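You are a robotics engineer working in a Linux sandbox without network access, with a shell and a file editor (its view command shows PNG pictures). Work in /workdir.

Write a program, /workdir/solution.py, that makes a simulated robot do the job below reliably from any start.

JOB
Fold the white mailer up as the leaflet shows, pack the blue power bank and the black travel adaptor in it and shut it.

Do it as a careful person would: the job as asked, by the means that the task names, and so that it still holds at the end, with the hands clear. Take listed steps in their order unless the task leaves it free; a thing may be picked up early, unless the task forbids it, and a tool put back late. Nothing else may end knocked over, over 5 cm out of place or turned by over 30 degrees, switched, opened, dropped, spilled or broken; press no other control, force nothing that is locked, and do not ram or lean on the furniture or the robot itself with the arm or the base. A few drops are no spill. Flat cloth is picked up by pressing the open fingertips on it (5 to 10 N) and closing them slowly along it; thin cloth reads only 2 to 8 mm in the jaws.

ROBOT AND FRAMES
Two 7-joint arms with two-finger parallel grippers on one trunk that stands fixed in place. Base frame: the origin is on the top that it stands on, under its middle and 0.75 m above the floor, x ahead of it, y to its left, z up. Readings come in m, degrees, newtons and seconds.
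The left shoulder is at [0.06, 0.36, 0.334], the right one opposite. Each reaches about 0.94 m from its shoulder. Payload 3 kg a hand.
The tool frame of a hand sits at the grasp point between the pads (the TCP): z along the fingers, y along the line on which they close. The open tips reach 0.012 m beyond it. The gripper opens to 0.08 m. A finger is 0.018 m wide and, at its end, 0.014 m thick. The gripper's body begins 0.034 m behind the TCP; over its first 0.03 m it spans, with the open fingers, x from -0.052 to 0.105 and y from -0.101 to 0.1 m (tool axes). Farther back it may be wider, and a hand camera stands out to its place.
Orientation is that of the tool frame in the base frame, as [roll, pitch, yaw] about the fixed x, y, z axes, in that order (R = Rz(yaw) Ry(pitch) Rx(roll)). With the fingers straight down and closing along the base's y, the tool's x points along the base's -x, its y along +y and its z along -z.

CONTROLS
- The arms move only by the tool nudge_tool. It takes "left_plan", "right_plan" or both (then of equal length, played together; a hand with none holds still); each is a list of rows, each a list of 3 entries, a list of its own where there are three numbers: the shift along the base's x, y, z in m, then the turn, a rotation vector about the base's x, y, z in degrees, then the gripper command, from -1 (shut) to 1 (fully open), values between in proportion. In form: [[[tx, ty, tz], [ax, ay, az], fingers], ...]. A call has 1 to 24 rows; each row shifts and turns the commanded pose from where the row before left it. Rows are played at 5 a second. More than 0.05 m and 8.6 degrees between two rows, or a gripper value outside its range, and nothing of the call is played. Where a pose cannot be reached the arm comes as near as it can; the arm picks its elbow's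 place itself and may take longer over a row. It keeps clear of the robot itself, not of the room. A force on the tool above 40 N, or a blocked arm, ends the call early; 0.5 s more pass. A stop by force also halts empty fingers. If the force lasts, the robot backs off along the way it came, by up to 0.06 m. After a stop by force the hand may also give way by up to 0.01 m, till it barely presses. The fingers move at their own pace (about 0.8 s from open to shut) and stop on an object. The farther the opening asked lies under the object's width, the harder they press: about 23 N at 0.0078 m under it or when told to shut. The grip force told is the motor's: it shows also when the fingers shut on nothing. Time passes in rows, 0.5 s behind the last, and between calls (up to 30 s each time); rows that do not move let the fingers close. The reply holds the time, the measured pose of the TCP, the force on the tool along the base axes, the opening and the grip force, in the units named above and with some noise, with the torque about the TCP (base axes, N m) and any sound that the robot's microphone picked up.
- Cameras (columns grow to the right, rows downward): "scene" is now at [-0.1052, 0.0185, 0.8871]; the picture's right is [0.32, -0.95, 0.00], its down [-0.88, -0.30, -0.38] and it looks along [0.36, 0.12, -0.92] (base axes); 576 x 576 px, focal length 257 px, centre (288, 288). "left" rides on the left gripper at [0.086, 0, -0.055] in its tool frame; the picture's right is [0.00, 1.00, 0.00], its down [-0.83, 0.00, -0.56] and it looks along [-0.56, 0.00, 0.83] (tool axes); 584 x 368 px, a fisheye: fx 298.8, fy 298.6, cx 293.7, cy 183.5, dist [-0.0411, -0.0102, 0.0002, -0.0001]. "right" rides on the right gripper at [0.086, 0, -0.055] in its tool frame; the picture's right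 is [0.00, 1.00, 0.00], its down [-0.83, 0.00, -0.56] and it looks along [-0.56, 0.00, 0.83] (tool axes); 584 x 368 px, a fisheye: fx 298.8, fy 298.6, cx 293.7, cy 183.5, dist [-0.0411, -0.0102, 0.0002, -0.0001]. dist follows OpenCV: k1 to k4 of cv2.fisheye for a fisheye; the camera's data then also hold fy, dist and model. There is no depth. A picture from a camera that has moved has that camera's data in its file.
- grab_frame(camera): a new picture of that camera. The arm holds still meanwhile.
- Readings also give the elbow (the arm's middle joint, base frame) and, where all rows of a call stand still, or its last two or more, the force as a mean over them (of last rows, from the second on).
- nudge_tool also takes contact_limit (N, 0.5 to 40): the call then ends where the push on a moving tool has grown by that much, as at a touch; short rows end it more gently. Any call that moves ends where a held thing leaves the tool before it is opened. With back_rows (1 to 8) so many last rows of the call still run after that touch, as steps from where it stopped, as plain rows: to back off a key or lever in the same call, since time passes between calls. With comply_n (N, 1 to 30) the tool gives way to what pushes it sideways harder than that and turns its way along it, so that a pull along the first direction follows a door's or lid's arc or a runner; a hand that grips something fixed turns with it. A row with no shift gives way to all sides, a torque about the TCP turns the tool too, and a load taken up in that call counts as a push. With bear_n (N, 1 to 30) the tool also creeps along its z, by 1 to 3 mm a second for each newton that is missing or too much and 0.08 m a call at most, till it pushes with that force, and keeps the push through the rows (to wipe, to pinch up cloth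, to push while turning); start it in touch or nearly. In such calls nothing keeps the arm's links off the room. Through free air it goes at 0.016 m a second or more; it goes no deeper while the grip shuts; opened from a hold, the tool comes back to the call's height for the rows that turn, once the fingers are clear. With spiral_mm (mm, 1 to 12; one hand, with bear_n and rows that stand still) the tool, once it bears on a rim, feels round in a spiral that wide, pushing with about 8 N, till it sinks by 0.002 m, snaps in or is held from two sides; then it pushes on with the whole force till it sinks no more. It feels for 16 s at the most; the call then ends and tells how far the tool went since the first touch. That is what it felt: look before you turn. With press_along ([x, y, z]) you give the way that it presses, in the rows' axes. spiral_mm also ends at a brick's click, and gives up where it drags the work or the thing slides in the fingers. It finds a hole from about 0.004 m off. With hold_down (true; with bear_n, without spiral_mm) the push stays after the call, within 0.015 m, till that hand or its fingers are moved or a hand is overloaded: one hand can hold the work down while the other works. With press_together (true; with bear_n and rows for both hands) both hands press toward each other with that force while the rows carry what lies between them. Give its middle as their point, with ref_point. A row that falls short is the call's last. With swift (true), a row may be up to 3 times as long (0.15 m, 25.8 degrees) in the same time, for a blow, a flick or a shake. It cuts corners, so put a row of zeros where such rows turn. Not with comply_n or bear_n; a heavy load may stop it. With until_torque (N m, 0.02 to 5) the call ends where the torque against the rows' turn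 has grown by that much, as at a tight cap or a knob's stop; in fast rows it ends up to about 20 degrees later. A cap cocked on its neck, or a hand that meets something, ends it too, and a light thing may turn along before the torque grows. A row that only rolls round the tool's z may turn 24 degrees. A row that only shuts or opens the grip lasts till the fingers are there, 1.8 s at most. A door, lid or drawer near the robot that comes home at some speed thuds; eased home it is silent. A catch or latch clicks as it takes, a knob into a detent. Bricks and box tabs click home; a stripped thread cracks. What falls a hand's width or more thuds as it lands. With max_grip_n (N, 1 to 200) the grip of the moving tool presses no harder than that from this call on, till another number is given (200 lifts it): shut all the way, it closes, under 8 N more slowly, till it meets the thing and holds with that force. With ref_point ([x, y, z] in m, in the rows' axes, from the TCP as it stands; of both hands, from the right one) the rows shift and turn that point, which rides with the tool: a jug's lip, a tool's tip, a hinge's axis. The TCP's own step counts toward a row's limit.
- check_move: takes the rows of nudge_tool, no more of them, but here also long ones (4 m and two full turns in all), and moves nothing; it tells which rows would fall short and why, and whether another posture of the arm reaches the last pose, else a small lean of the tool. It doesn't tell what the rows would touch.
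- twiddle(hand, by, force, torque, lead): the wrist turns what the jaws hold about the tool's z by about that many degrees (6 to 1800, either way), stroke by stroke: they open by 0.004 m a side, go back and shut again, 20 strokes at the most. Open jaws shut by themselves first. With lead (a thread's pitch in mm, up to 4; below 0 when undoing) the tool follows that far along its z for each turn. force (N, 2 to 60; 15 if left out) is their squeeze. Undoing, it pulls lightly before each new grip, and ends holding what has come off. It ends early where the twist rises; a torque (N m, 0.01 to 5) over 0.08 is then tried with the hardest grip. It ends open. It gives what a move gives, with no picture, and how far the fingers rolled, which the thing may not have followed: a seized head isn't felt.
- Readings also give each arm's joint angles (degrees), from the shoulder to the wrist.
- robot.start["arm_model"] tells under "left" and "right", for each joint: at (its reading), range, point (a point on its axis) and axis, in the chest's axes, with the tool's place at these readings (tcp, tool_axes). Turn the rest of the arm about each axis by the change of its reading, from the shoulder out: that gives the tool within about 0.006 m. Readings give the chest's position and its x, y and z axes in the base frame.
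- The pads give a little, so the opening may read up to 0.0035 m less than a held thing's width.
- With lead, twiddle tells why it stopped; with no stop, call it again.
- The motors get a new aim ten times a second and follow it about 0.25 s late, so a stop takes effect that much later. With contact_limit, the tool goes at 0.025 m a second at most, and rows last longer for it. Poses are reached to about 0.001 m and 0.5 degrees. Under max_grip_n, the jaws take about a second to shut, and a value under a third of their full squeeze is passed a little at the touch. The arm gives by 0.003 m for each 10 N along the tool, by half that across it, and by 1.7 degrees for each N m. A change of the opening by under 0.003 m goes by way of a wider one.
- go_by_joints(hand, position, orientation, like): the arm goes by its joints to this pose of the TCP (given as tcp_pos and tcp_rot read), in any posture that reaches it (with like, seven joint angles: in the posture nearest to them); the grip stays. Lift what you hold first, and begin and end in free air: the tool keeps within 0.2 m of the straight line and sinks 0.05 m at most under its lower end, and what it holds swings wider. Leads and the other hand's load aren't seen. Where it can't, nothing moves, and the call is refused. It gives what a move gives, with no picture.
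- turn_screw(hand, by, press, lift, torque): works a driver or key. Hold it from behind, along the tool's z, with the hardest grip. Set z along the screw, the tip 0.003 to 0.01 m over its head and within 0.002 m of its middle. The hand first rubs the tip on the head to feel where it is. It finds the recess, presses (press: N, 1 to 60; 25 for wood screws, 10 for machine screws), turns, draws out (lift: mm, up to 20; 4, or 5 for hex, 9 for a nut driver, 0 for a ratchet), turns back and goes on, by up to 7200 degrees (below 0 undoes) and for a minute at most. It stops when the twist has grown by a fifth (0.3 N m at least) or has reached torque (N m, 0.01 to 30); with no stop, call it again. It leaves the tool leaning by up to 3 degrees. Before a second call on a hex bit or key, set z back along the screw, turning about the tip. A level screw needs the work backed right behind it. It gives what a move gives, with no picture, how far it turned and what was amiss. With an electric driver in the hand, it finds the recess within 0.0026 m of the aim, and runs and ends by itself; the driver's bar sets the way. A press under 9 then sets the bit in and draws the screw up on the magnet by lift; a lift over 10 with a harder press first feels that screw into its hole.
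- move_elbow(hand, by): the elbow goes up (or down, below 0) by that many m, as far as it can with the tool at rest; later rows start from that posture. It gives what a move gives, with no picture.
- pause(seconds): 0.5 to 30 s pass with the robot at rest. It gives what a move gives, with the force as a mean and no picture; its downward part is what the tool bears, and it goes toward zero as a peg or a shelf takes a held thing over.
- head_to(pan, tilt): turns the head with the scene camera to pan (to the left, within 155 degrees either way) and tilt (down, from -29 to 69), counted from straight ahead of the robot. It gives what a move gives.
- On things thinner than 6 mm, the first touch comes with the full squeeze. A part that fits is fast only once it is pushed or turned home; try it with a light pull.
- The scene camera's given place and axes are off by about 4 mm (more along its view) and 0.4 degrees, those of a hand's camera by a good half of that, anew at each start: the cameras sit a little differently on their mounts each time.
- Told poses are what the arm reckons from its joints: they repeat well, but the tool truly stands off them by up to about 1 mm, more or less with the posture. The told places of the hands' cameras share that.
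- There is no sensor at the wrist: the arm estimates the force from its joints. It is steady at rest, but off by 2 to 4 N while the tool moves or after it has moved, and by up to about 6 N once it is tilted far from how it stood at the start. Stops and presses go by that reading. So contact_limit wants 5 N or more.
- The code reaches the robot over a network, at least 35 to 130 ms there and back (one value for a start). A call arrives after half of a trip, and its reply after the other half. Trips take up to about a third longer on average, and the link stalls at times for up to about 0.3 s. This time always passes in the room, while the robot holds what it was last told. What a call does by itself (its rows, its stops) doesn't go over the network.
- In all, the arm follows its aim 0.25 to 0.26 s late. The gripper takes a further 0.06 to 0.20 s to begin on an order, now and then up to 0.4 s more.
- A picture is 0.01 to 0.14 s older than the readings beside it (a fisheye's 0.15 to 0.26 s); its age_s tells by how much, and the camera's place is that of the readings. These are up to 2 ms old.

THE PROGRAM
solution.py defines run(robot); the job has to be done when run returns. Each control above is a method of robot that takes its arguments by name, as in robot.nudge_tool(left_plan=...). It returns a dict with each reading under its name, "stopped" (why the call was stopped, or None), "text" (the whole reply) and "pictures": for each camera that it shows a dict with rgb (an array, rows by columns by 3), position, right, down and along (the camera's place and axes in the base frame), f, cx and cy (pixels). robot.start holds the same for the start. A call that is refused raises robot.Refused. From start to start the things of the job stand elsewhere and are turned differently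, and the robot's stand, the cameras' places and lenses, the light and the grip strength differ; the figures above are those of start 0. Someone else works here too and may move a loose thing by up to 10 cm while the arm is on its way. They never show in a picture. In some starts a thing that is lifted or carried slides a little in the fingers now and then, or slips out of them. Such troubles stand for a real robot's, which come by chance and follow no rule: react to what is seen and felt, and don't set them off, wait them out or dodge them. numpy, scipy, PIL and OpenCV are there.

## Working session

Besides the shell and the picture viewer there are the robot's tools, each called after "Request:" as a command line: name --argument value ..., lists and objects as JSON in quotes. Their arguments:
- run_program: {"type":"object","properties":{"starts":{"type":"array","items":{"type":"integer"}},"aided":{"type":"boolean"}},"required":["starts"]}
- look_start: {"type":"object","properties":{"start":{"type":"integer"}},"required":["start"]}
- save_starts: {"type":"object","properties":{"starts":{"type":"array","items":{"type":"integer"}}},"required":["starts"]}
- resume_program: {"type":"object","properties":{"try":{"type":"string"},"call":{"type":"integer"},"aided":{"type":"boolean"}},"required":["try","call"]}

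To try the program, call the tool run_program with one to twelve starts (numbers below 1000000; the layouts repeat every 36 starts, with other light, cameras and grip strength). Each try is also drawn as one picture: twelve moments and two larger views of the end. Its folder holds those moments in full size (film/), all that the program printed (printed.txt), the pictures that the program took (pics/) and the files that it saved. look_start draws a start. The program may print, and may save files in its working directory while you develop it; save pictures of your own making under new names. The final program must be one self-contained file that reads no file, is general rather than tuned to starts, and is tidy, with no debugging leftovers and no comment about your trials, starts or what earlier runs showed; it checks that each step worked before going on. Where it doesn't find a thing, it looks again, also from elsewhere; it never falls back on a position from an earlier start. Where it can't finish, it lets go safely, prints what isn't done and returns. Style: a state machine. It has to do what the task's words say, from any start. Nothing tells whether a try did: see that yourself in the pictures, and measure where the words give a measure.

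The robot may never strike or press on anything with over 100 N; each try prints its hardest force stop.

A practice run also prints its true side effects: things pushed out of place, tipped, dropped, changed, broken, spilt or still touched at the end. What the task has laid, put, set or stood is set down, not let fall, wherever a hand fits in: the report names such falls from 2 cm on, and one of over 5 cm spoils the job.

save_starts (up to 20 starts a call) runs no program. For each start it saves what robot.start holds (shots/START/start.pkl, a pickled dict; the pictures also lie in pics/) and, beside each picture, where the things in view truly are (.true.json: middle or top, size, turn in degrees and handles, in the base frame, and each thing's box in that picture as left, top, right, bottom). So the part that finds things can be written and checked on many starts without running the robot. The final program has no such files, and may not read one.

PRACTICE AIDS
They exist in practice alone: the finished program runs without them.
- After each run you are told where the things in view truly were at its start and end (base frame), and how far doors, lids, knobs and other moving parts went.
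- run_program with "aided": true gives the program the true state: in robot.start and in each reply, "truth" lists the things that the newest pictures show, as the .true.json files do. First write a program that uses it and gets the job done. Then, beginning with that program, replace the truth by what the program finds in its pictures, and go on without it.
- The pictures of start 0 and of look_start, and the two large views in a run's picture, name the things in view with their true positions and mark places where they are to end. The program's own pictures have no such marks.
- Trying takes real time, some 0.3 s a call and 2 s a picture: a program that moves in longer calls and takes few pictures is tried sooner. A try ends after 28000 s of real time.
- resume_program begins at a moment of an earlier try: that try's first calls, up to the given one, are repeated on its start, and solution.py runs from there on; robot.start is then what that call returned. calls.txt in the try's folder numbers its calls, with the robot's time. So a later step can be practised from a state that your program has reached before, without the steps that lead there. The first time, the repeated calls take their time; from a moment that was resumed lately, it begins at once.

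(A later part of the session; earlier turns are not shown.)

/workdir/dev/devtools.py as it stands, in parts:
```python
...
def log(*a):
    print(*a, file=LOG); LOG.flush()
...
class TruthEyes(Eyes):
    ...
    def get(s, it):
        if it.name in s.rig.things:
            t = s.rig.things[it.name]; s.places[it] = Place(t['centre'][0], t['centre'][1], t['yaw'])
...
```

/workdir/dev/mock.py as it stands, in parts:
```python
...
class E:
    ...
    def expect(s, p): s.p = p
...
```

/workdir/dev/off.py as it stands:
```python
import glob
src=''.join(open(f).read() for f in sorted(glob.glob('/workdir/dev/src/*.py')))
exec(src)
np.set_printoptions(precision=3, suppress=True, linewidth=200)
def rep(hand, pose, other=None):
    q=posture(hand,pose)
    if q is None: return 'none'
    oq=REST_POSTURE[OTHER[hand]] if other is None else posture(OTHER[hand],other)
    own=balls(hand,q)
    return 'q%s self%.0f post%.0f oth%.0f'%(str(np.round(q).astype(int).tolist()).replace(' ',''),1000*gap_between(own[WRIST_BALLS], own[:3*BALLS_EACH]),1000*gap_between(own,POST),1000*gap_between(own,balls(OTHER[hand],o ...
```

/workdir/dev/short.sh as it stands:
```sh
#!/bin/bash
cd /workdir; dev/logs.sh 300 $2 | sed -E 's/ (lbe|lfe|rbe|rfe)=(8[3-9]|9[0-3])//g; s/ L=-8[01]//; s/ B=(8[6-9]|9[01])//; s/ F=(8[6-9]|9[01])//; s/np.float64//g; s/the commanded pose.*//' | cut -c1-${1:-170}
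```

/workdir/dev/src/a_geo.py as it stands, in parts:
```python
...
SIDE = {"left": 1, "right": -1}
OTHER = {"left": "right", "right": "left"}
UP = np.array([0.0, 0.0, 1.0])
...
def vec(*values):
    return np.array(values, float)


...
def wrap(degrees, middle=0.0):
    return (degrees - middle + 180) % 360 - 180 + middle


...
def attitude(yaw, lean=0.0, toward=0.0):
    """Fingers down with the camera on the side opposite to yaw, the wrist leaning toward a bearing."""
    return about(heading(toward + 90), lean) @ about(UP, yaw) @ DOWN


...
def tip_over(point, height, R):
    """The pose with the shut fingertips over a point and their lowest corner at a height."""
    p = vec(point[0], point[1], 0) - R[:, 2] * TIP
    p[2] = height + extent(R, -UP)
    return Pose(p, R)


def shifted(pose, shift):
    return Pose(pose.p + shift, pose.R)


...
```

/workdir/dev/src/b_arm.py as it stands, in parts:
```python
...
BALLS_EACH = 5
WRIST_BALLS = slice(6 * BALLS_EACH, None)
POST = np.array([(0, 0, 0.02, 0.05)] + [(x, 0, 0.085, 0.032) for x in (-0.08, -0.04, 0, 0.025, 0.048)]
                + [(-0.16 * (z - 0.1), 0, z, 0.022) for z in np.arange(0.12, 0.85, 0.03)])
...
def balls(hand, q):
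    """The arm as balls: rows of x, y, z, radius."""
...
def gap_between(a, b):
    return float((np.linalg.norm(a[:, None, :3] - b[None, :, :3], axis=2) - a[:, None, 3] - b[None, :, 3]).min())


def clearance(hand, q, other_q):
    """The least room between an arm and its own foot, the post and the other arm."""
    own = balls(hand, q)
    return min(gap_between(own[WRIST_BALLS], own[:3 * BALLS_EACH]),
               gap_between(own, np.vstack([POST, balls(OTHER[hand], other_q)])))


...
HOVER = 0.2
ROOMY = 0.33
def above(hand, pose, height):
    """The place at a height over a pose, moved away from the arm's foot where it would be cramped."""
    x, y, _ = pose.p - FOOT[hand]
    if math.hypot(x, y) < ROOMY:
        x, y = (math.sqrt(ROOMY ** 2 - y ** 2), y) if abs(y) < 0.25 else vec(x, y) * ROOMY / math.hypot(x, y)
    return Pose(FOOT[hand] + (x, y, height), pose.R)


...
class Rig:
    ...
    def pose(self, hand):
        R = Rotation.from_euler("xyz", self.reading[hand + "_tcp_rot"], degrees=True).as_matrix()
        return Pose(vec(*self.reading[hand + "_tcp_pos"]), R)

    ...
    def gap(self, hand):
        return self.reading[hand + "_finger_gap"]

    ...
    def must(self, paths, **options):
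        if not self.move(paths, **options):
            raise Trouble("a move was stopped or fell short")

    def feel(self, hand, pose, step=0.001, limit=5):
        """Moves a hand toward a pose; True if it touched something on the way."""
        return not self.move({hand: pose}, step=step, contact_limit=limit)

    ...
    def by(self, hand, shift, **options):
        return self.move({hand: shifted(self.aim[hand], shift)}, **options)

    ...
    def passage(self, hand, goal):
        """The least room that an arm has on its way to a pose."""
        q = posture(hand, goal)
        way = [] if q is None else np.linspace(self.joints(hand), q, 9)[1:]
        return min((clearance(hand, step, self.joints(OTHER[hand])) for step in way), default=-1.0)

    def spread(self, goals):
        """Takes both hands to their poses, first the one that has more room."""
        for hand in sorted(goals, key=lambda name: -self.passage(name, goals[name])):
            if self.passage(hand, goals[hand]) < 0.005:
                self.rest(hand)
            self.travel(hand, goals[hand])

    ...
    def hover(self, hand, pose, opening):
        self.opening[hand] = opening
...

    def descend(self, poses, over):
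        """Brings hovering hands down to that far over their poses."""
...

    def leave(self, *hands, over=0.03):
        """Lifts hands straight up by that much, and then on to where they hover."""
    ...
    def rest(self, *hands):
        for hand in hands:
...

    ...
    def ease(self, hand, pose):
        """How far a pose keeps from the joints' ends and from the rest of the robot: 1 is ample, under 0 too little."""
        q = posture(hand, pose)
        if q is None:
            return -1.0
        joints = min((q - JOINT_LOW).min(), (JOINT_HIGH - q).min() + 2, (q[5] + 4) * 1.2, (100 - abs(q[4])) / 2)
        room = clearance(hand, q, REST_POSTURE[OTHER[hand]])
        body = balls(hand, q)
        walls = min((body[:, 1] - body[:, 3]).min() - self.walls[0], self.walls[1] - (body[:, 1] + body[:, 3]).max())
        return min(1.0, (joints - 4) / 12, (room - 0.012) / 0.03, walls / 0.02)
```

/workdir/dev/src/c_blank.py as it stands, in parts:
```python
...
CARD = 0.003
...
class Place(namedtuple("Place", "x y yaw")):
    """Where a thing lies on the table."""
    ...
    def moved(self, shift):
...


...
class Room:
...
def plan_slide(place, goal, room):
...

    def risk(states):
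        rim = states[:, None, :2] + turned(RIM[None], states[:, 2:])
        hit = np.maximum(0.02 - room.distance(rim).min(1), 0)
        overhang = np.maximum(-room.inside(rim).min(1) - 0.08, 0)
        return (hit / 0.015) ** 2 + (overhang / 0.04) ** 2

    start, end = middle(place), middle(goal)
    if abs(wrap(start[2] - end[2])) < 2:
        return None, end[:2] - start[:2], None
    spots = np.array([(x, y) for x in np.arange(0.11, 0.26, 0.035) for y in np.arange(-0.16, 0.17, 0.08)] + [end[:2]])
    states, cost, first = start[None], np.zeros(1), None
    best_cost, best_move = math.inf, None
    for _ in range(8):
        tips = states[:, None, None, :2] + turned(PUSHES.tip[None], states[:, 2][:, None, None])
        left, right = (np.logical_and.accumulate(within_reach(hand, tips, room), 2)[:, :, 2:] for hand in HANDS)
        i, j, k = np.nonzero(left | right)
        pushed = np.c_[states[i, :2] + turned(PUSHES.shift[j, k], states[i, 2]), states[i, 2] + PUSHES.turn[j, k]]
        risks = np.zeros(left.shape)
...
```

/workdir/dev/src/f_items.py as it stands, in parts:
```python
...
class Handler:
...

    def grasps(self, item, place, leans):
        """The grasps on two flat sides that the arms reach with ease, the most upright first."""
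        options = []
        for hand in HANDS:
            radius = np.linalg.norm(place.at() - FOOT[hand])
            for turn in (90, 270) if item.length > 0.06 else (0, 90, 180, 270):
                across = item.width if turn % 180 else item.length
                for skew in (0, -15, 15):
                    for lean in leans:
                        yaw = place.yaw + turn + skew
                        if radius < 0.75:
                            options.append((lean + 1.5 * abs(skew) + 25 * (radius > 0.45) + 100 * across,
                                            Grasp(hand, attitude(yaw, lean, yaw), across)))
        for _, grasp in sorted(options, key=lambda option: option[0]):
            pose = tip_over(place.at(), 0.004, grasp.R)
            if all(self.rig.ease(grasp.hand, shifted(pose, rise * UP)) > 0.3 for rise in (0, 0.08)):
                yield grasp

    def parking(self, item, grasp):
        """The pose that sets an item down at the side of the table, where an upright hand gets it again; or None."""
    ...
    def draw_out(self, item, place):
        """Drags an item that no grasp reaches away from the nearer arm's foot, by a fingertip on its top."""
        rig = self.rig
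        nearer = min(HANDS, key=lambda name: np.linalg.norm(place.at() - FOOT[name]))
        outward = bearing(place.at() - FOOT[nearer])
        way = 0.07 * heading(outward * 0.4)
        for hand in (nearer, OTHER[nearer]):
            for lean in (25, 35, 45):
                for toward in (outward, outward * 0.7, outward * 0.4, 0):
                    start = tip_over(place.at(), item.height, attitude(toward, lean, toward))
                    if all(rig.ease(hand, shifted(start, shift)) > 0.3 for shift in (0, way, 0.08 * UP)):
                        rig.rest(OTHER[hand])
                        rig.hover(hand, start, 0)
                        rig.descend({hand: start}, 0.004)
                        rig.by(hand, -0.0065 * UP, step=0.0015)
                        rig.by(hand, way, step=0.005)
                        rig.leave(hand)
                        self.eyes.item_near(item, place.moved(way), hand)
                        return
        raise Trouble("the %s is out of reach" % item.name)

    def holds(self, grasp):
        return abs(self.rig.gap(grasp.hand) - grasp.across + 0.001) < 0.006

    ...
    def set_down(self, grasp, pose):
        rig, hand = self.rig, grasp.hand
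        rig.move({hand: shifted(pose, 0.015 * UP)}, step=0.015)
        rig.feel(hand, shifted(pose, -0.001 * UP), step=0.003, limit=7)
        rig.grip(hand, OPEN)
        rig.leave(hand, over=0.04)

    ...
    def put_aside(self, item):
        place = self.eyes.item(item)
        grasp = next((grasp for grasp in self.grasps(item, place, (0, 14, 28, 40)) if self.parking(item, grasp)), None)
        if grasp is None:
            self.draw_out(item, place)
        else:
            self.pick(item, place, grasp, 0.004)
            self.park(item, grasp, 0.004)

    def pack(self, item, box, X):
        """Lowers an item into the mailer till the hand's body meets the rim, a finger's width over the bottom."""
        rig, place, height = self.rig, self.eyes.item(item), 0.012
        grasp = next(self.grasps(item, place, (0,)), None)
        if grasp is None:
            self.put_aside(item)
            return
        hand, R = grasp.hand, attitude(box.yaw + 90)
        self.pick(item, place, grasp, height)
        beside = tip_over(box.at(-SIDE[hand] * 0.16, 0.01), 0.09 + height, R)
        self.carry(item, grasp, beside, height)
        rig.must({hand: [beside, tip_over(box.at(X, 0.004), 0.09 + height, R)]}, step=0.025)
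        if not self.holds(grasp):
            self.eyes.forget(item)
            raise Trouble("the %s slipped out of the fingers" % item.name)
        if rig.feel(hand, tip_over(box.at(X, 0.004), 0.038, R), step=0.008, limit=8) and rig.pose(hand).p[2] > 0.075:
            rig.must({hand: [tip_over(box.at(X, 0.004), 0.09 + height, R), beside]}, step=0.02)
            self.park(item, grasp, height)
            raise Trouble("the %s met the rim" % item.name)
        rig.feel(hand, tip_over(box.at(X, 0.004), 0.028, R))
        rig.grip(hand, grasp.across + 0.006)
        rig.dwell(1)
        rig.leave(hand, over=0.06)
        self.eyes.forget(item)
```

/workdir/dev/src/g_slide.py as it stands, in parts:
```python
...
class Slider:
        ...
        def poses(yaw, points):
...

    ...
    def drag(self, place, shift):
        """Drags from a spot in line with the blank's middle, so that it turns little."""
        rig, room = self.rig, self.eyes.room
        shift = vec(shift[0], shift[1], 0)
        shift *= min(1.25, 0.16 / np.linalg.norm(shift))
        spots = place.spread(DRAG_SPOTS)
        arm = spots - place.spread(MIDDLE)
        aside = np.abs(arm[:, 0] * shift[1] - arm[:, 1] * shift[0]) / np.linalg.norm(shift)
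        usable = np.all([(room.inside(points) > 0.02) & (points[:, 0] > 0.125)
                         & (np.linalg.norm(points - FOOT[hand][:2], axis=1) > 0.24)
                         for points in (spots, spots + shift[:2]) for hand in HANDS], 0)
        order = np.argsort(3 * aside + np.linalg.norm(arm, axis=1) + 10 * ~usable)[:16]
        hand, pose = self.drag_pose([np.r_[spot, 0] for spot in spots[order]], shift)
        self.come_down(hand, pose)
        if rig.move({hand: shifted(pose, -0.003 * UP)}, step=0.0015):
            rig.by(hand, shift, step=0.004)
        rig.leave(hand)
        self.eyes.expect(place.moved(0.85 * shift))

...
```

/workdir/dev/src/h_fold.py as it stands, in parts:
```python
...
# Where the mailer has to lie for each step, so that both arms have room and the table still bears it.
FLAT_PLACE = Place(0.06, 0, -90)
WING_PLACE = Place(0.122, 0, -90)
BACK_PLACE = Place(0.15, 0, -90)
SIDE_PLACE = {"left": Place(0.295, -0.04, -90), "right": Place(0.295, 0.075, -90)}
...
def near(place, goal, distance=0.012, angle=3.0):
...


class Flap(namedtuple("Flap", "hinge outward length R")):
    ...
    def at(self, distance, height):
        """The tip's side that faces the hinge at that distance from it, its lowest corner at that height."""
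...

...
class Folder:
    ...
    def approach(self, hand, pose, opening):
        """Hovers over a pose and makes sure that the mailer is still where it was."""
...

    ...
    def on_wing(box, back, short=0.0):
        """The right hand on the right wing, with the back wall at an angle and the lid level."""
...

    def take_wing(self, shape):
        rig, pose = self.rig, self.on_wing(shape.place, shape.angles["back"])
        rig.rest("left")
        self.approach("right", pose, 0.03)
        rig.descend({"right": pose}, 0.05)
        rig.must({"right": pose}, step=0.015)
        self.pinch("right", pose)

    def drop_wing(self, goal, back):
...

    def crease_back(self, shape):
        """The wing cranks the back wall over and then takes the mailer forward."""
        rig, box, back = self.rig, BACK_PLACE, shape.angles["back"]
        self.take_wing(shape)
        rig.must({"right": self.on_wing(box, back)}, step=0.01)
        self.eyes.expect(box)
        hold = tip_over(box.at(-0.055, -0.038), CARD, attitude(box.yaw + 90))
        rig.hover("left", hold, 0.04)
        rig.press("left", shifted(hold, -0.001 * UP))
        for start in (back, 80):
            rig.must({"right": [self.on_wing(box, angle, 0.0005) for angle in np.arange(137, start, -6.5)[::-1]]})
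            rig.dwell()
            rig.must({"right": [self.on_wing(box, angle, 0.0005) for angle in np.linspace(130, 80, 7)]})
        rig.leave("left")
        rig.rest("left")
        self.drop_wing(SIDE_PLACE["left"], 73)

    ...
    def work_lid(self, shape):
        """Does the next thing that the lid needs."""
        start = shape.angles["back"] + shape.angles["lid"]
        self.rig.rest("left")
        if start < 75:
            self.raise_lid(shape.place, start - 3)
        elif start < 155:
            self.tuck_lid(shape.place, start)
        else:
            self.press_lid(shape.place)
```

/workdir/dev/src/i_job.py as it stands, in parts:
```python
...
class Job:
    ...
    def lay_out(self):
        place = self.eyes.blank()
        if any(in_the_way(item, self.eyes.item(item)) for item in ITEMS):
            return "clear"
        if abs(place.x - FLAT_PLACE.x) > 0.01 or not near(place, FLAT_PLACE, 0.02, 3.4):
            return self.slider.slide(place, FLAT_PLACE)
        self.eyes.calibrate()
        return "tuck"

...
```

```bash
cd /workdir; for s in 1 16 19 24 26 29; do echo "=== $s"; grep -E "  (push|drag|prise|bend) t=|TROUBLE|out of reach|REFUSED" runs/067_start$s/log.txt | sed -E 's/^\[[0-9]+\] +//; s/ \| box//; s/ t=[0-9]+//' | awk '/TROUBLE a move.*back|robot.s body|other arm|REFUSED/{next}{printf "%s; ", substr($0,1,150)}'; echo; done; grep -n "hold\b\|hold =" dev/x[4-9].py dev/y1.py | cut -c1-250; grep -h " hold" runs/03[0-7]*/log.txt | cut -c1-200 | sort | uniq | head -8; sed -E 's/the commanded pose.*//' runs/067_start3/log.txt | sed -n '6,9p' | cut -c1-200; sed -n 18,30p runs/067_start3/calls.txt
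```

```text
=== 1
drag 241,-70,101 ; push 152,54,138 ; push 150,144,172 ; push 117,195,-160 ; push 82,257,-150 ; push 41,305,-140 ; drag 78,196,-141 ; push 93,234,-115 ; push 143,246,-92 ; drag 89,102,-89 ; drag 56,-6,-93 ; push 50,1,-90 ; drag 61,0,-90 ; prise 59,2,-91 T=15; bend 59,3,-91 T=60; drag 137,-2,-92 T=59; prise 136,-2,-92 T=59 lw=17 rw=18; bend 135,-5,-92 T=59 lw=86 rw=88; 
=== 16
drag 287,202,106 ; push 187,317,144 ; push 168,407,-174 ; push 94,460,-131 ; drag 126,366,-148 ; push 137,391,-123 ; push 143,426,-93 ; push 124,419,-91 ; drag 104,311,-104 ; push 105,325,-91 ; drag 114,205,-104 ; push 111,222,-90 ; drag 87,82,-96 ; push 64,82,-92 ; push 55,81,-91 ; drag 60,0,-94 ; push 47,11,-90 ; drag 62,-2,-89 ; prise 60,0,-90 T=14; bend 60,0,-90 T=59; drag 134,1,-91 T=59; prise 133,2,-91 T=59 lw=18 rw=18; bend 133,2,-91 T=59 lw=87 rw=87; 
=== 19
drag 202,104,-10 ; push 144,67,-43 ; push 77,55,-71 ; push 6,43,-84 ; drag 54,-3,-86 ; push 40,-15,-90 ; drag 63,3,-91 ; prise 61,4,-91 T=15; bend 61,5,-92 T=59; drag 127,1,-92 T=59; prise 126,1,-92 T=59 lw=17 rw=18; bend 125,2,-92 T=59 lw=88 rw=86; 
=== 24
drag 105,126,-141 ; push 8,129,-128 ; push 12,167,-94 ; push 11,172,-90 ; drag 61,54,-96 ; push 43,71,-90 ; drag 67,-7,-92 ; TROUBLE a fingertip came down on something @tuck:1432>crease_tuck:1055>fold_flap:1044>prise:1015>seat:369 | l [190,56,15] F[0,3,16] g40 q[66,18,-1,164; prise 65,-5,-93 T=16; bend 65,-5,-93 T=60; drag 129,-2,-92 T=60; prise 128,-3,-92 T=60 lw=18 rw=18; bend 127,-10,-93 T=60 lw=84 rw=89; 
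=== 26
drag 287,80,89 ; push 226,82,70 ; push 174,10,47 ; drag 166,-36,45 ; push 175,-137,10 ; push 137,-197,-22 ; push 128,-205,-27 ; push 147,-229,-57 ; push 137,-286,-88 ; push 114,-284,-90 ; drag 110,-164,-80 ; push 109,-175,-90 ; drag 76,-56,-83 ; push 76,-63,-90 ; drag 61,-4,-88 ; prise 60,-3,-88 T=16; bend 59,-3,-88 T=60; drag 136,-1,-87 T=60; prise 136,-1,-87 T=60 lw=18 rw=18; bend 136,0,-87 T=60 lw=87 rw=87; 
=== 29
push 200,195,43 ; push 133,144,26 ; drag 204,28,27 ; push 174,-61,-15 ; push 130,-101,-42 ; push 57,-133,-57 ; push 62,-164,-87 ; push 43,-166,-89 ; drag 77,-25,-77 ; push 30,-11,-87 ; push 36,-13,-89 ; drag 65,2,-90 ; prise 62,4,-91 T=16; bend 62,4,-91 T=59; drag 131,1,-92 T=58; prise 131,1,-92 T=58 lw=18 rw=17; bend 130,1,-92 T=58 lw=87 rw=87; 
dev/x4.py:10:    hold = tip_over(box.at(-0.06, 0.01), CARD, attitude(box.yaw + 90, 8, -90))
dev/x4.py:15:    log(rig.ease('left', hold), rig.ease('right', pin(0, 0)), rig.ease('right', pin(90, 0)))
dev/x4.py:16:    rig.swing({'left': shifted(hold, 0.08 * UP), 'right': shifted(pin(0, 0), 0.08 * UP)}); rig.say('over', 'lrq')
dev/x4.py:17:    rig.must({'left': shifted(hold, 0.004 * UP), 'right': pin(0, 0)}, step=0.02)
dev/x4.py:18:    rig.must({'left': shifted(hold, -0.007 * UP)}, step=0.002); rig.say('hold')
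dev/x5.py:14:    hold = tip_over(box.at(-0.055, -0.038), CARD, attitude(box.yaw + 90))
dev/x5.py:15:    rig.swing({'left': shifted(hold, 0.09 * UP)}); rig.say('over', 'lq')
dev/x5.py:16:    rig.must({'left': shifted(hold, 0.004 * UP)}, step=0.02)
dev/x5.py:17:    rig.must({'left': shifted(hold, -0.007 * UP)}, step=0.002); rig.say('hold')
dev/x5.py:24:    rig.must({'left': shifted(hold, 0.1 * UP)}, step=0.02); rig.say('up')
dev/x5.py:35:    hold = tip_over(box.at(-0.18, -0.005), CARD, attitude(box.yaw))
dev/x5.py:37:    rig.swing({hand: flap.at(L + 0.004, 0.09), other: shifted(hold, 0.09 * UP)}); rig.say('over', 'lrq')
dev/x5.py:38:    rig.must({hand: flap.at(L + 0.004, 0.006), other: shifted(hold, 0.004 * UP)}, step=0.02)
dev/x5.py:39:    rig.must({other: shifted(hold, -0.008 * UP)}, step=0.002); rig.say('hold', other[0])
dev/x6.py:10:    for hold in (3, 3, 20, 60):
dev/x6.py:12:        for _ in range(0, hold, 30): rig.call('pause', seconds=min(30, hold))
dev/x6.py:13:        rig.say('held %d' % hold, 'r')
dev/y1.py:38:    come(rig, other, pose, 0, 0.004, forward); rig.must({other: shifted(pose, -0.005 * UP)}, step=0.002); rig.say('hold', other[0] + 'q')
[10] hold t=190 | l [112,55,15] F[-2,5,24] g40 | r [346,-83,32] F[2,1,0] g3 | box 150,-1,-90 T=93 lw=87 rw=90
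[18] hold t=233 | l [293,165,15] F[-2,4,16] g70 | box 297,-15,-90 B=69 lw=87
[38] hold t=292 | l [302,159,15] F[-2,0,10] g70 q[39,18,-4,166,-19,-4,-36] | box 305,-21,-90 B=68 F=79 L=-76 lw=87
[5] hold t=98 | l [182,65,15] F[-3,2,22] g40 | box 58,2,-91 
[5] hold t=98 | l [192,53,15] F[-3,5,23] g40 | box 58,1,-91 
[66] hold t=355 | r [301,-201,15] F[-1,-1,15] g70 q[-65,-37,124,161,96,31,-122] | box 306,-21,-90 B=74 F=79 L=-87 T=93 rbe=86 rfe=86 rw=76
[6] hold t=184 | l [133,55,16] F[-1,7,17] g0 | r [316,-89,31] F[2,0,0] g30 | box 121,-3,-91 T=93 lw=87 rw=88
[8] hold t=235 | l [346,80,16] F[-3,5,15] g70 | box 304,-35,-90 B=70 L=-74 T=93 lw=87
== clear [17] t=30
   REFUSED go_by_joints it found no way there; nothing moved
  item black {'name': 'black travel adaptor', 'centre': [0.078, -0.22, 0.013], 'size': [0.05, 0.056, 0.026], 'yaw': -169.0, 'tilt': 0, 'foot_top_z': [0.0, 0.026]}
[29]   set_down t=48 | box 175,109,135 
18 34.0 s nudge_tool
19 34.8 s nudge_tool
20 36.3 s nudge_tool
21 37.4 s pause
22 37.5 s grab_frame
23 38.5 s nudge_tool
24 40.6 s nudge_tool
25 42.2 s nudge_tool
26 43.2 s nudge_tool
27 44.9 s nudge_tool
28 46.5 s nudge_tool
29 48.3 s nudge_tool
30 52.2 s nudge_tool
```

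```bash
cd /workdir; python3 - <<'E'
exec(open('/workdir/dev/off.py').read())
def c(l,r):
    L,R=balls('left',vec(*l)),balls('right',vec(*r))
    d=np.linalg.norm(L[:,None,:3]-R[None,:,:3],axis=2)-L[:,None,3]-R[None,:,3]; i,j=np.unravel_index(d.argmin(),d.shape)
    p=np.linalg.norm(L[:,None,:3]-POST[None,:,:3],axis=2)-L[:,None,3]-POST[None,:,3]; a,b=np.unravel_index(p.argmin(),p.shape)
    print('arms %.3f'%d.min(), i//5, j//5, 'post %.3f'%p.min(), a//5, POST[b])
c([31,-31,34,164,24,45,43],[42,18,2,154,-3,8,46])
c([78,8,2,167,-2,5,82],[42,18,1,154,-5,8,48])
c([48,12,30,129,50,41,57],[-1,-28,1,158,1,50,0])
E
grep -h "would meet" runs/*/log.txt | sed -E 's/.*(the arm would meet[^;]*).*/\1/' | sort | uniq -c
```

```text
arms 0.060 10 8 post 0.096 7 [-0.046  0.     0.39   0.022]
arms 0.098 10 11 post -0.008 11 [0.025 0.    0.085 0.032]
arms 0.015 11 2 post 0.127 10 [-0.022  0.     0.24   0.022]
     15 the arm would meet the other arm
      1 the arm would meet the other arm | [38.5, 3.6, -0.6, 157.6, 0.4, 18.9, -52.6] [40.8, 1.5, 0.5, 156.5, 21.0, 38.9, -67.2]
      1 the arm would meet the other arm | [38.7, 3.7, -0.9, 157.6, 0.3, 18.8, -52.4] [42.0, -2.8, 3.1, 166.9, 0.2, 15.9, -45.2]
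      1 the arm would meet the other arm | [39.0, 3.8, -1.2, 157.5, 1.0, 18.9, -53.0] [35.2, 3.7, 4.3, 153.3, 22.0, 45.0, 21.0]
      1 the arm would meet the other arm | [39.3, 3.7, -1.5, 157.5, 1.0, 19.0, -53.1] [38.6, -2.9, 6.7, 167.0, 1.4, 15.8, 104.0]
      1 the arm would meet the other arm | [40.9, -2.8, 4.3, 167.0, 0.8, 15.6, 44.5] [40.8, 1.5, 0.5, 156.5, 21.0, 38.9, -67.2]
      1 the arm would meet the other arm | [40.9, -2.9, 4.3, 166.9, 0.9, 16.1, 44.1] [35.2, 3.7, 4.3, 153.3, 22.0, 45.0, 21.0]
      1 the arm would meet the other arm | [41.3, -2.8, 3.9, 167.0, 0.7, 15.6, 44.7] [38.6, -2.9, 6.7, 167.0, 1.4, 15.7, 104.1]
      1 the arm would meet the other arm | [42.4, -2.8, 2.8, 166.9, 0.6, 15.9, -45.5] [40.9, 1.5, 0.5, 156.5, 21.0, 38.9, -67.2]
      1 the arm would meet the other arm | [42.5, -2.9, 2.5, 167.0, 0.4, 15.9, -45.2] [42.0, -2.8, 3.1, 166.9, 0.2, 15.9, -45.2]
      1 the arm would meet the other arm | [42.6, -14.2, 2.8, 167.1, 1.6, 27.1, -46.2] [40.9, 1.6, 0.5, 156.5, 21.0, 38.9, -67.2]
      1 the arm would meet the other arm | [42.7, -3.0, 2.4, 167.0, 0.9, 15.9, -45.8] [46.3, -1.9, 6.1, 167.0, 54.8, 9.3, -91.3]
      1 the arm would meet the other arm | [42.8, -14.2, 2.6, 167.1, 1.4, 27.0, -45.8] [42.0, -2.8, 3.1, 166.9, 0.2, 15.9, -45.2]
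      1 the arm would meet the other arm | [42.9, -14.3, 2.5, 167.1, 1.6, 27.1, -46.3] [46.3, -1.9, 6.1, 166.9, 54.8, 9.3, -91.3]
      1 the arm would meet the other arm | [42.9, -2.8, 2.2, 166.9, 0.9, 15.7, -45.5] [35.2, 3.7, 4.3, 153.4, 22.0, 45.0, 21.0]
      1 the arm would meet the other arm | [42.9, -2.9, 2.2, 167.0, 0.4, 15.8, 44.8] [42.0, -2.8, 3.1, 166.9, 0.2, 15.9, -45.2]
      1 the arm would meet the other arm | [43.0, -14.2, 2.3, 167.1, 1.6, 26.9, -45.9] [35.2, 3.7, 4.3, 153.3, 22.0, 45.1, 21.0]
      1 the arm would meet the other arm | [43.0, -2.8, 2.1, 167.0, 0.7, 15.7, 44.3] [46.3, -1.9, 6.2, 167.0, 54.9, 9.3, -91.4]
      1 the arm would meet the other arm | [43.2, -14.3, 2.0, 167.1, 1.5, 27.1, -46.0] [38.6, -2.9, 6.7, 167.0, 1.4, 15.8, 104.0]
      1 the arm would meet the other arm | [43.2, -2.8, 1.9, 166.9, 0.9, 15.8, -45.6] [38.6, -2.9, 6.7, 167.0, 1.3, 15.8, 104.0]
      1 the arm would meet the other arm | [51.0, -8.2, 2.4, 173.9, 1.1, 14.1, -37.6] [40.9, 1.5, 0.5, 156.5, 21.0, 38.9, -67.2]
      1 the arm would meet the other arm | [51.4, -8.1, 2.2, 173.9, 1.4, 14.0, -37.6] [35.2, 3.7, 4.3, 153.3, 22.0, 45.0, 21.0]
      1 the arm would meet the other arm | [51.4, -8.2, 2.0, 173.9, 0.5, 14.1, -36.9] [42.0, -2.8, 3.1, 166.9, 0.2, 15.9, -45.2]
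      1 the arm would meet the other arm | [51.4, -8.2, 2.0, 173.9, 0.7, 14.2, -37.2] [46.4, -1.9, 6.2, 167.0, 54.9, 9.3, -91.3]
      1 the arm would meet the other arm | [51.6, -8.3, 1.9, 173.9, 1.2, 14.1, -37.4] [38.6, -2.9, 6.7, 167.0, 1.3, 15.8, 104.1]
      1 the arm would meet the other arm | [57.2, -2.1, -4.9, 167.2, 53.6, 9.0, -90.5] [35.2, 3.7, 4.3, 153.3, 22.0, 45.0, 21.0]
      1 the arm would meet the other arm | [57.3, -2.1, -5.0, 167.2, 52.9, 8.9, -89.8] [40.8, 1.5, 0.5, 156.5, 21.0, 38.9, -67.2]
      1 the arm would meet the other arm | [57.5, -2.1, -5.5, 167.2, 51.9, 9.2, -89.1] [38.6, -2.9, 6.7, 167.0, 1.4, 15.7, 104.1]
      1 the arm would meet the other arm | [59.4, -2.2, -7.1, 167.4, 52.3, 8.8, -89.0] [42.0, -2.8, 3.1, 166.9, 0.2, 15.9, -45.2]
      1 the arm would meet the other arm | [59.7, -2.1, -7.4, 167.2, 53.8, 8.9, -90.7] [46.3, -1.9, 6.2, 167.0, 54.9, 9.3, -91.4]
     34 the arm would meet the robot's body
```

```bash
cd /workdir/dev/src; python3 - <<'E'
def sub(f, a, b):
    s=open(f).read(); assert a in s, (f,a); open(f,'w').write(s.replace(a,b))
sub('b_arm.py','''    return min(gap_between(own[WRIST_BALLS], own[:3 * BALLS_EACH]),
               gap_between(own, np.vstack([POST, balls(OTHER[hand], other_q)])))''','''    return min(gap_between(own[WRIST_BALLS], own[:3 * BALLS_EACH]), gap_between(own, POST),
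               gap_between(own, balls(OTHER[hand], other_q)) - 0.015)''')
sub('b_arm.py','    if math.hypot(x, y) < ROOMY:\n','    if math.hypot(x, y) < ROOMY and (x > 0.09 or pose.p[1] * SIDE[hand] > 0.1):\n')
sub('b_arm.py','if self.passage(hand, goals[hand]) < 0.005:','if self.passage(hand, goals[hand]) < -0.012:')
sub('b_arm.py','''        return min(1.0, (joints - 4) / 12, (room - 0.012) / 0.03, walls / 0.02)
''','''        return min(1.0, (joints - 4) / 12, (room - 0.012) / 0.03, walls / 0.02)

    def can_work(self, hand, *poses):
        """Whether a hand comes down on the first of these poses and reaches them all with ease."""
        way = (above(hand, poses[0], HOVER), shifted(poses[0], 0.06 * UP))
        return all(self.ease(hand, pose) > 0.3 for pose in poses + way)
''')
sub('h_fold.py','FLAT_PLACE = Place(0.06, 0, -90)','FLAT_PLACE = Place(0.052, 0, -90)')
sub('h_fold.py','BACK_PLACE = Place(0.15, 0, -90)','BACK_PLACE = Place(0.146, 0, -90)')
sub('h_fold.py','''        rig.rest("left")
        self.approach("right", pose, 0.03)
        rig.descend({"right": pose}, 0.05)''','''        self.approach("right", pose, 0.03)
        rig.descend({"right": pose}, 0.05)''')
sub('h_fold.py','''        self.take_wing(shape)
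        rig.must({"right": self.on_wing(box, back)}, step=0.01)
        self.eyes.expect(box)
        hold = tip_over(box.at(-0.055, -0.038), CARD, attitude(box.yaw + 90))
        rig.hover("left", hold, 0.04)
''','''        hold = tip_over(box.at(-0.058, -0.034), CARD, attitude(box.yaw + 90))
        rig.rest("right")
        rig.hover("left", hold, 0.04)
        self.take_wing(shape)
        rig.must({"right": self.on_wing(box, back)}, step=0.01)
        self.eyes.expect(box)
''')
sub('h_fold.py','''        rig.leave("left")
        rig.rest("left")
        self.drop_wing(SIDE''','''        rig.leave("left")
        self.drop_wing(SIDE''')
sub('h_fold.py','''        else:
            self.take_wing(shape)
''','''        else:
            self.rig.rest("left")
            self.take_wing(shape)
''')
sub('f_items.py','''    def grasps(self, item, place, leans):''','''    def grasps(self, item, place, leans=(0,), skews=(0,)):''')
sub('f_items.py','for skew in (0, -15, 15):','for skew in skews:')
sub('f_items.py','''            pose = tip_over(place.at(), 0.004, grasp.R)
            if all(self.rig.ease(grasp.hand, shifted(pose, rise * UP)) > 0.3 for rise in (0, 0.08)):
''','''            if self.rig.can_work(grasp.hand, tip_over(place.at(), 0.004, grasp.R)):
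''')
sub('f_items.py','if all(rig.ease(hand, shifted(start, shift)) > 0.3 for shift in (0, way, 0.08 * UP)):','if rig.can_work(hand, start, shifted(start, way)):')
sub('f_items.py','return abs(self.rig.gap(grasp.hand) - grasp.across + 0.001) < 0.006','return -0.007 < self.rig.gap(grasp.hand) - grasp.across < 0.012')
sub('f_items.py','''        grasp = next((grasp for grasp in self.grasps(item, place, (0, 14, 28, 40)) if self.parking(item, grasp)), None)
''','''        grasps = self.grasps(item, place, (0, 14, 28, 40), (0, -15, 15))
        grasp = next((grasp for grasp in grasps if self.parking(item, grasp)), None)
''')
sub('f_items.py','next(self.grasps(item, place, (0,)), None)','next(self.grasps(item, place), None)')
sub('f_items.py','''        rig.feel(hand, shifted(pose, -0.001 * UP), step=0.003, limit=7)
''','''        rig.feel(hand, shifted(pose, -0.002 * UP), step=0.003, limit=7)
''')
sub('g_slide.py','min(1.25, 0.16 / np.linalg.norm(shift))','min(1.03, 0.24 / np.linalg.norm(shift))')
sub('g_slide.py','rig.by(hand, shift, step=0.004)','rig.by(hand, shift, step=0.006)')
sub('g_slide.py','place.moved(0.85 * shift)','place.moved(shift)')
sub('c_blank.py','''    if abs(wrap(start[2] - end[2])) < 2:
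        return None, end[:2] - start[:2], None
''','''    askew, way = abs(wrap(start[2] - end[2])), end[:2] - start[:2]
    if askew < 2 or askew < min(45, 250 * np.linalg.norm(way)) and risk(np.linspace(start, end, 4)[1:]).max() < 0.5:
        return None, way, None
''')
sub('i_job.py','abs(place.x - FLAT_PLACE.x) > 0.01 or not near(place, FLAT_PLACE, 0.02, 3.4)','abs(place.x - FLAT_PLACE.x) > 0.009 or not near(place, FLAT_PLACE, 0.02, 3.4)')
E
cd /workdir; cat > dev/data.py <<'E'
import pickle, glob, json, os, cv2, numpy as np
def load_run(d):
    """records with pictures attached"""
    R = pickle.load(open(d + '/records.pkl', 'rb')); by = {}
    cache = '/workdir/tmp/sums_' + os.path.basename(d) + '.pkl'
    if os.path.exists(cache): by = pickle.load(open(cache, 'rb'))
    else:
        for p in glob.glob(d + '/pics/*.png'): by[int(cv2.imread(p).astype(np.int64).sum())] = p
        pickle.dump(by, open(cache, 'wb'))
    for r in R:
        for v in r['views']: v['path'] = by.get(v['sum'])
    return R
def picture(v):
    c = json.load(open(v['path'][:-4] + '.json')); c['rgb'] = cv2.imread(v['path'])[:, :, ::-1].copy(); return c
def sheet(images, cols, name, scale=1.0):
    h = max(i.shape[0] for i in images); w = max(i.shape[1] for i in images); rows = -(-len(images) // cols)
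    out = np.zeros((rows * h, cols * w, 3), np.uint8)
    for k, i in enumerate(images):
        if i.ndim == 2: i = np.dstack([i] * 3)
        out[k // cols * h:k // cols * h + i.shape[0], k % cols * w:k % cols * w + i.shape[1]] = np.clip(i, 0, 255)
    if scale != 1: out = cv2.resize(out, None, fx=scale, fy=scale, interpolation=cv2.INTER_AREA if scale < 1 else cv2.INTER_CUBIC)
    cv2.imwrite('/workdir/tmp/' + name + '.png', out[:, :, ::-1])
E
python3 - <<'E'
exec(open('/workdir/dev/data.py').read())
R=load_run('/workdir/runs/067_start16')
print([(r['kind'],len(r['views']),sum(v['path'] is None for v in r['views'])) for r in R if r['kind']!='blank'])
ims=[picture(v)['rgb'] for v in R[0]['views'] if v['path']]
sheet([i for i in ims if i.shape[0]>400],3,'a',0.8); sheet([i for i in ims if i.shape[0]<400],2,'b',1)
E
```

```text
[('room', 9, 0), ('item', 1, 0), ('item', 1, 0), ('mounts', 7, 0), ('shape', 3, 0), ('confirm', 1, 0), ('shape', 3, 0), ('shape', 3, 0), ('confirm', 1, 0), ('shape', 3, 0), ('confirm', 1, 0), ('shape', 3, 0), ('confirm', 1, 0), ('shape', 3, 0), ('confirm', 1, 0), ('shape', 3, 0), ('confirm', 1, 0), ('shape', 3, 0), ('confirm', 1, 0)]
```

View /workdir/tmp/a.png

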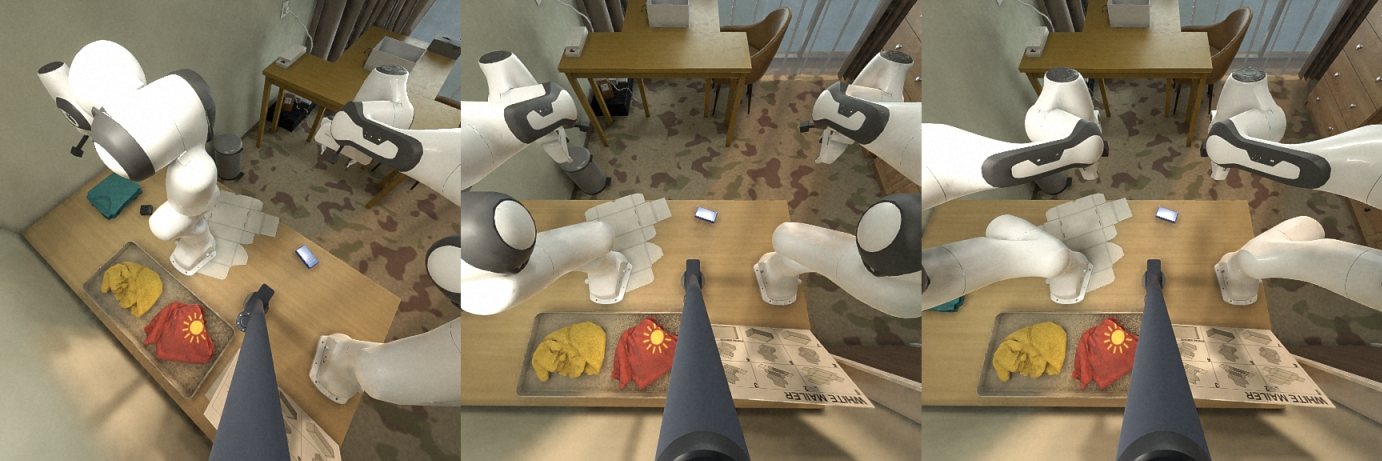

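View /workdir/tmp/b.png

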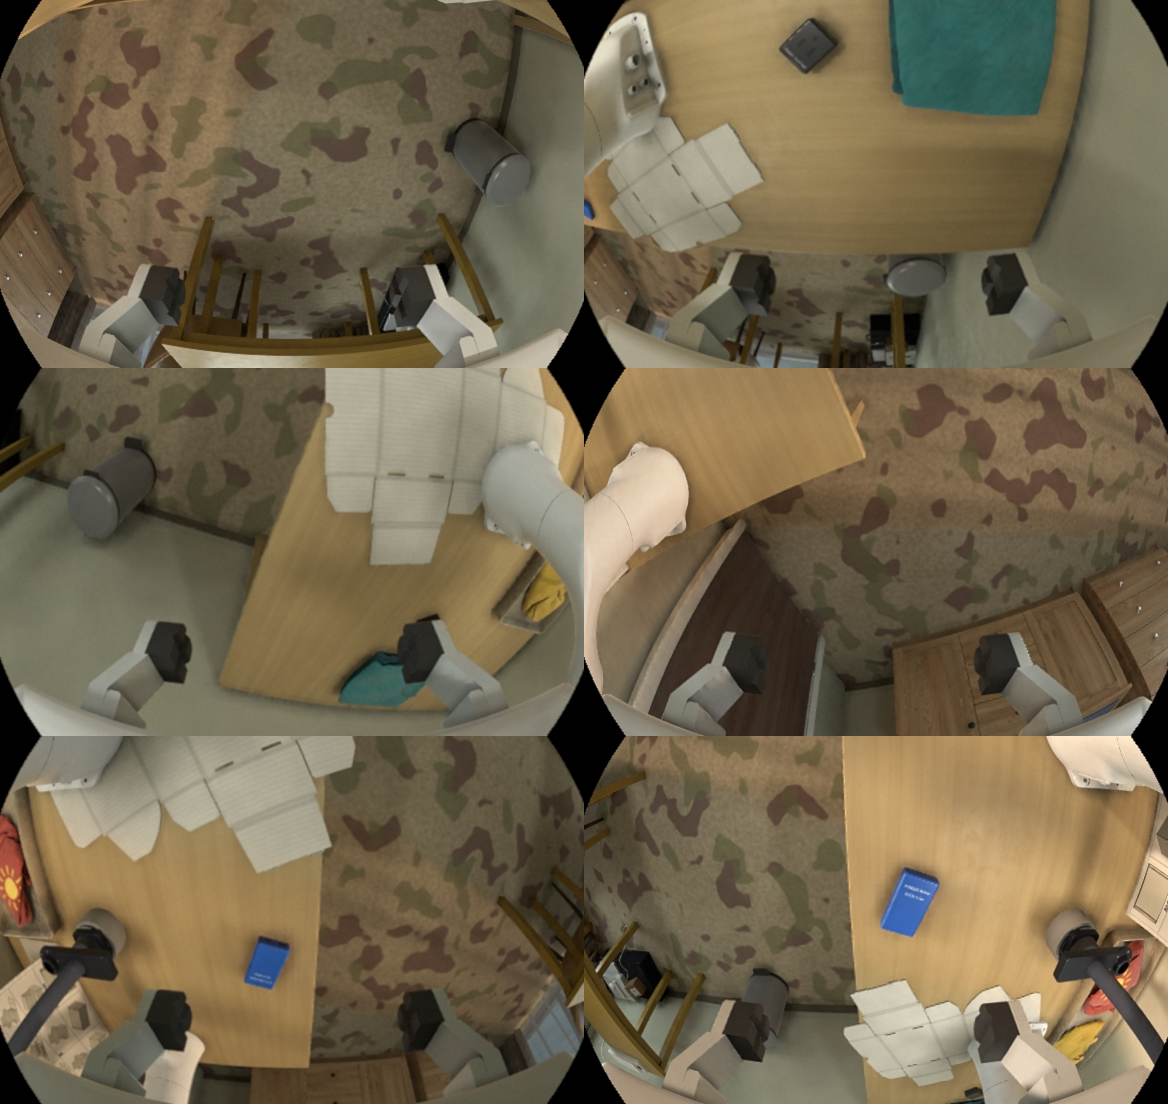

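```bash
cd /workdir; python3 - <<'E'
exec(open('/workdir/dev/data.py').read())
ims=[]
for s,k,j in ((16,3,1),(1,3,2),(24,-2,1),(0,-2,2)):
    R=load_run('/workdir/runs/067_start%d'%s); S=[r for r in R if r['kind'] in('shape',)]
    r=S[k]; im=picture(r['views'][j])['rgb']; f=cv2.GaussianBlur(im.astype('f4'),(0,0),0.7)+8
    W=np.log(f[...,2]/f[...,0])
    ims+= [im, np.clip((W+1.1)*200,0,255)]
sheet(ims,2,'b',1.15)
E
```

```text
(no output)
```

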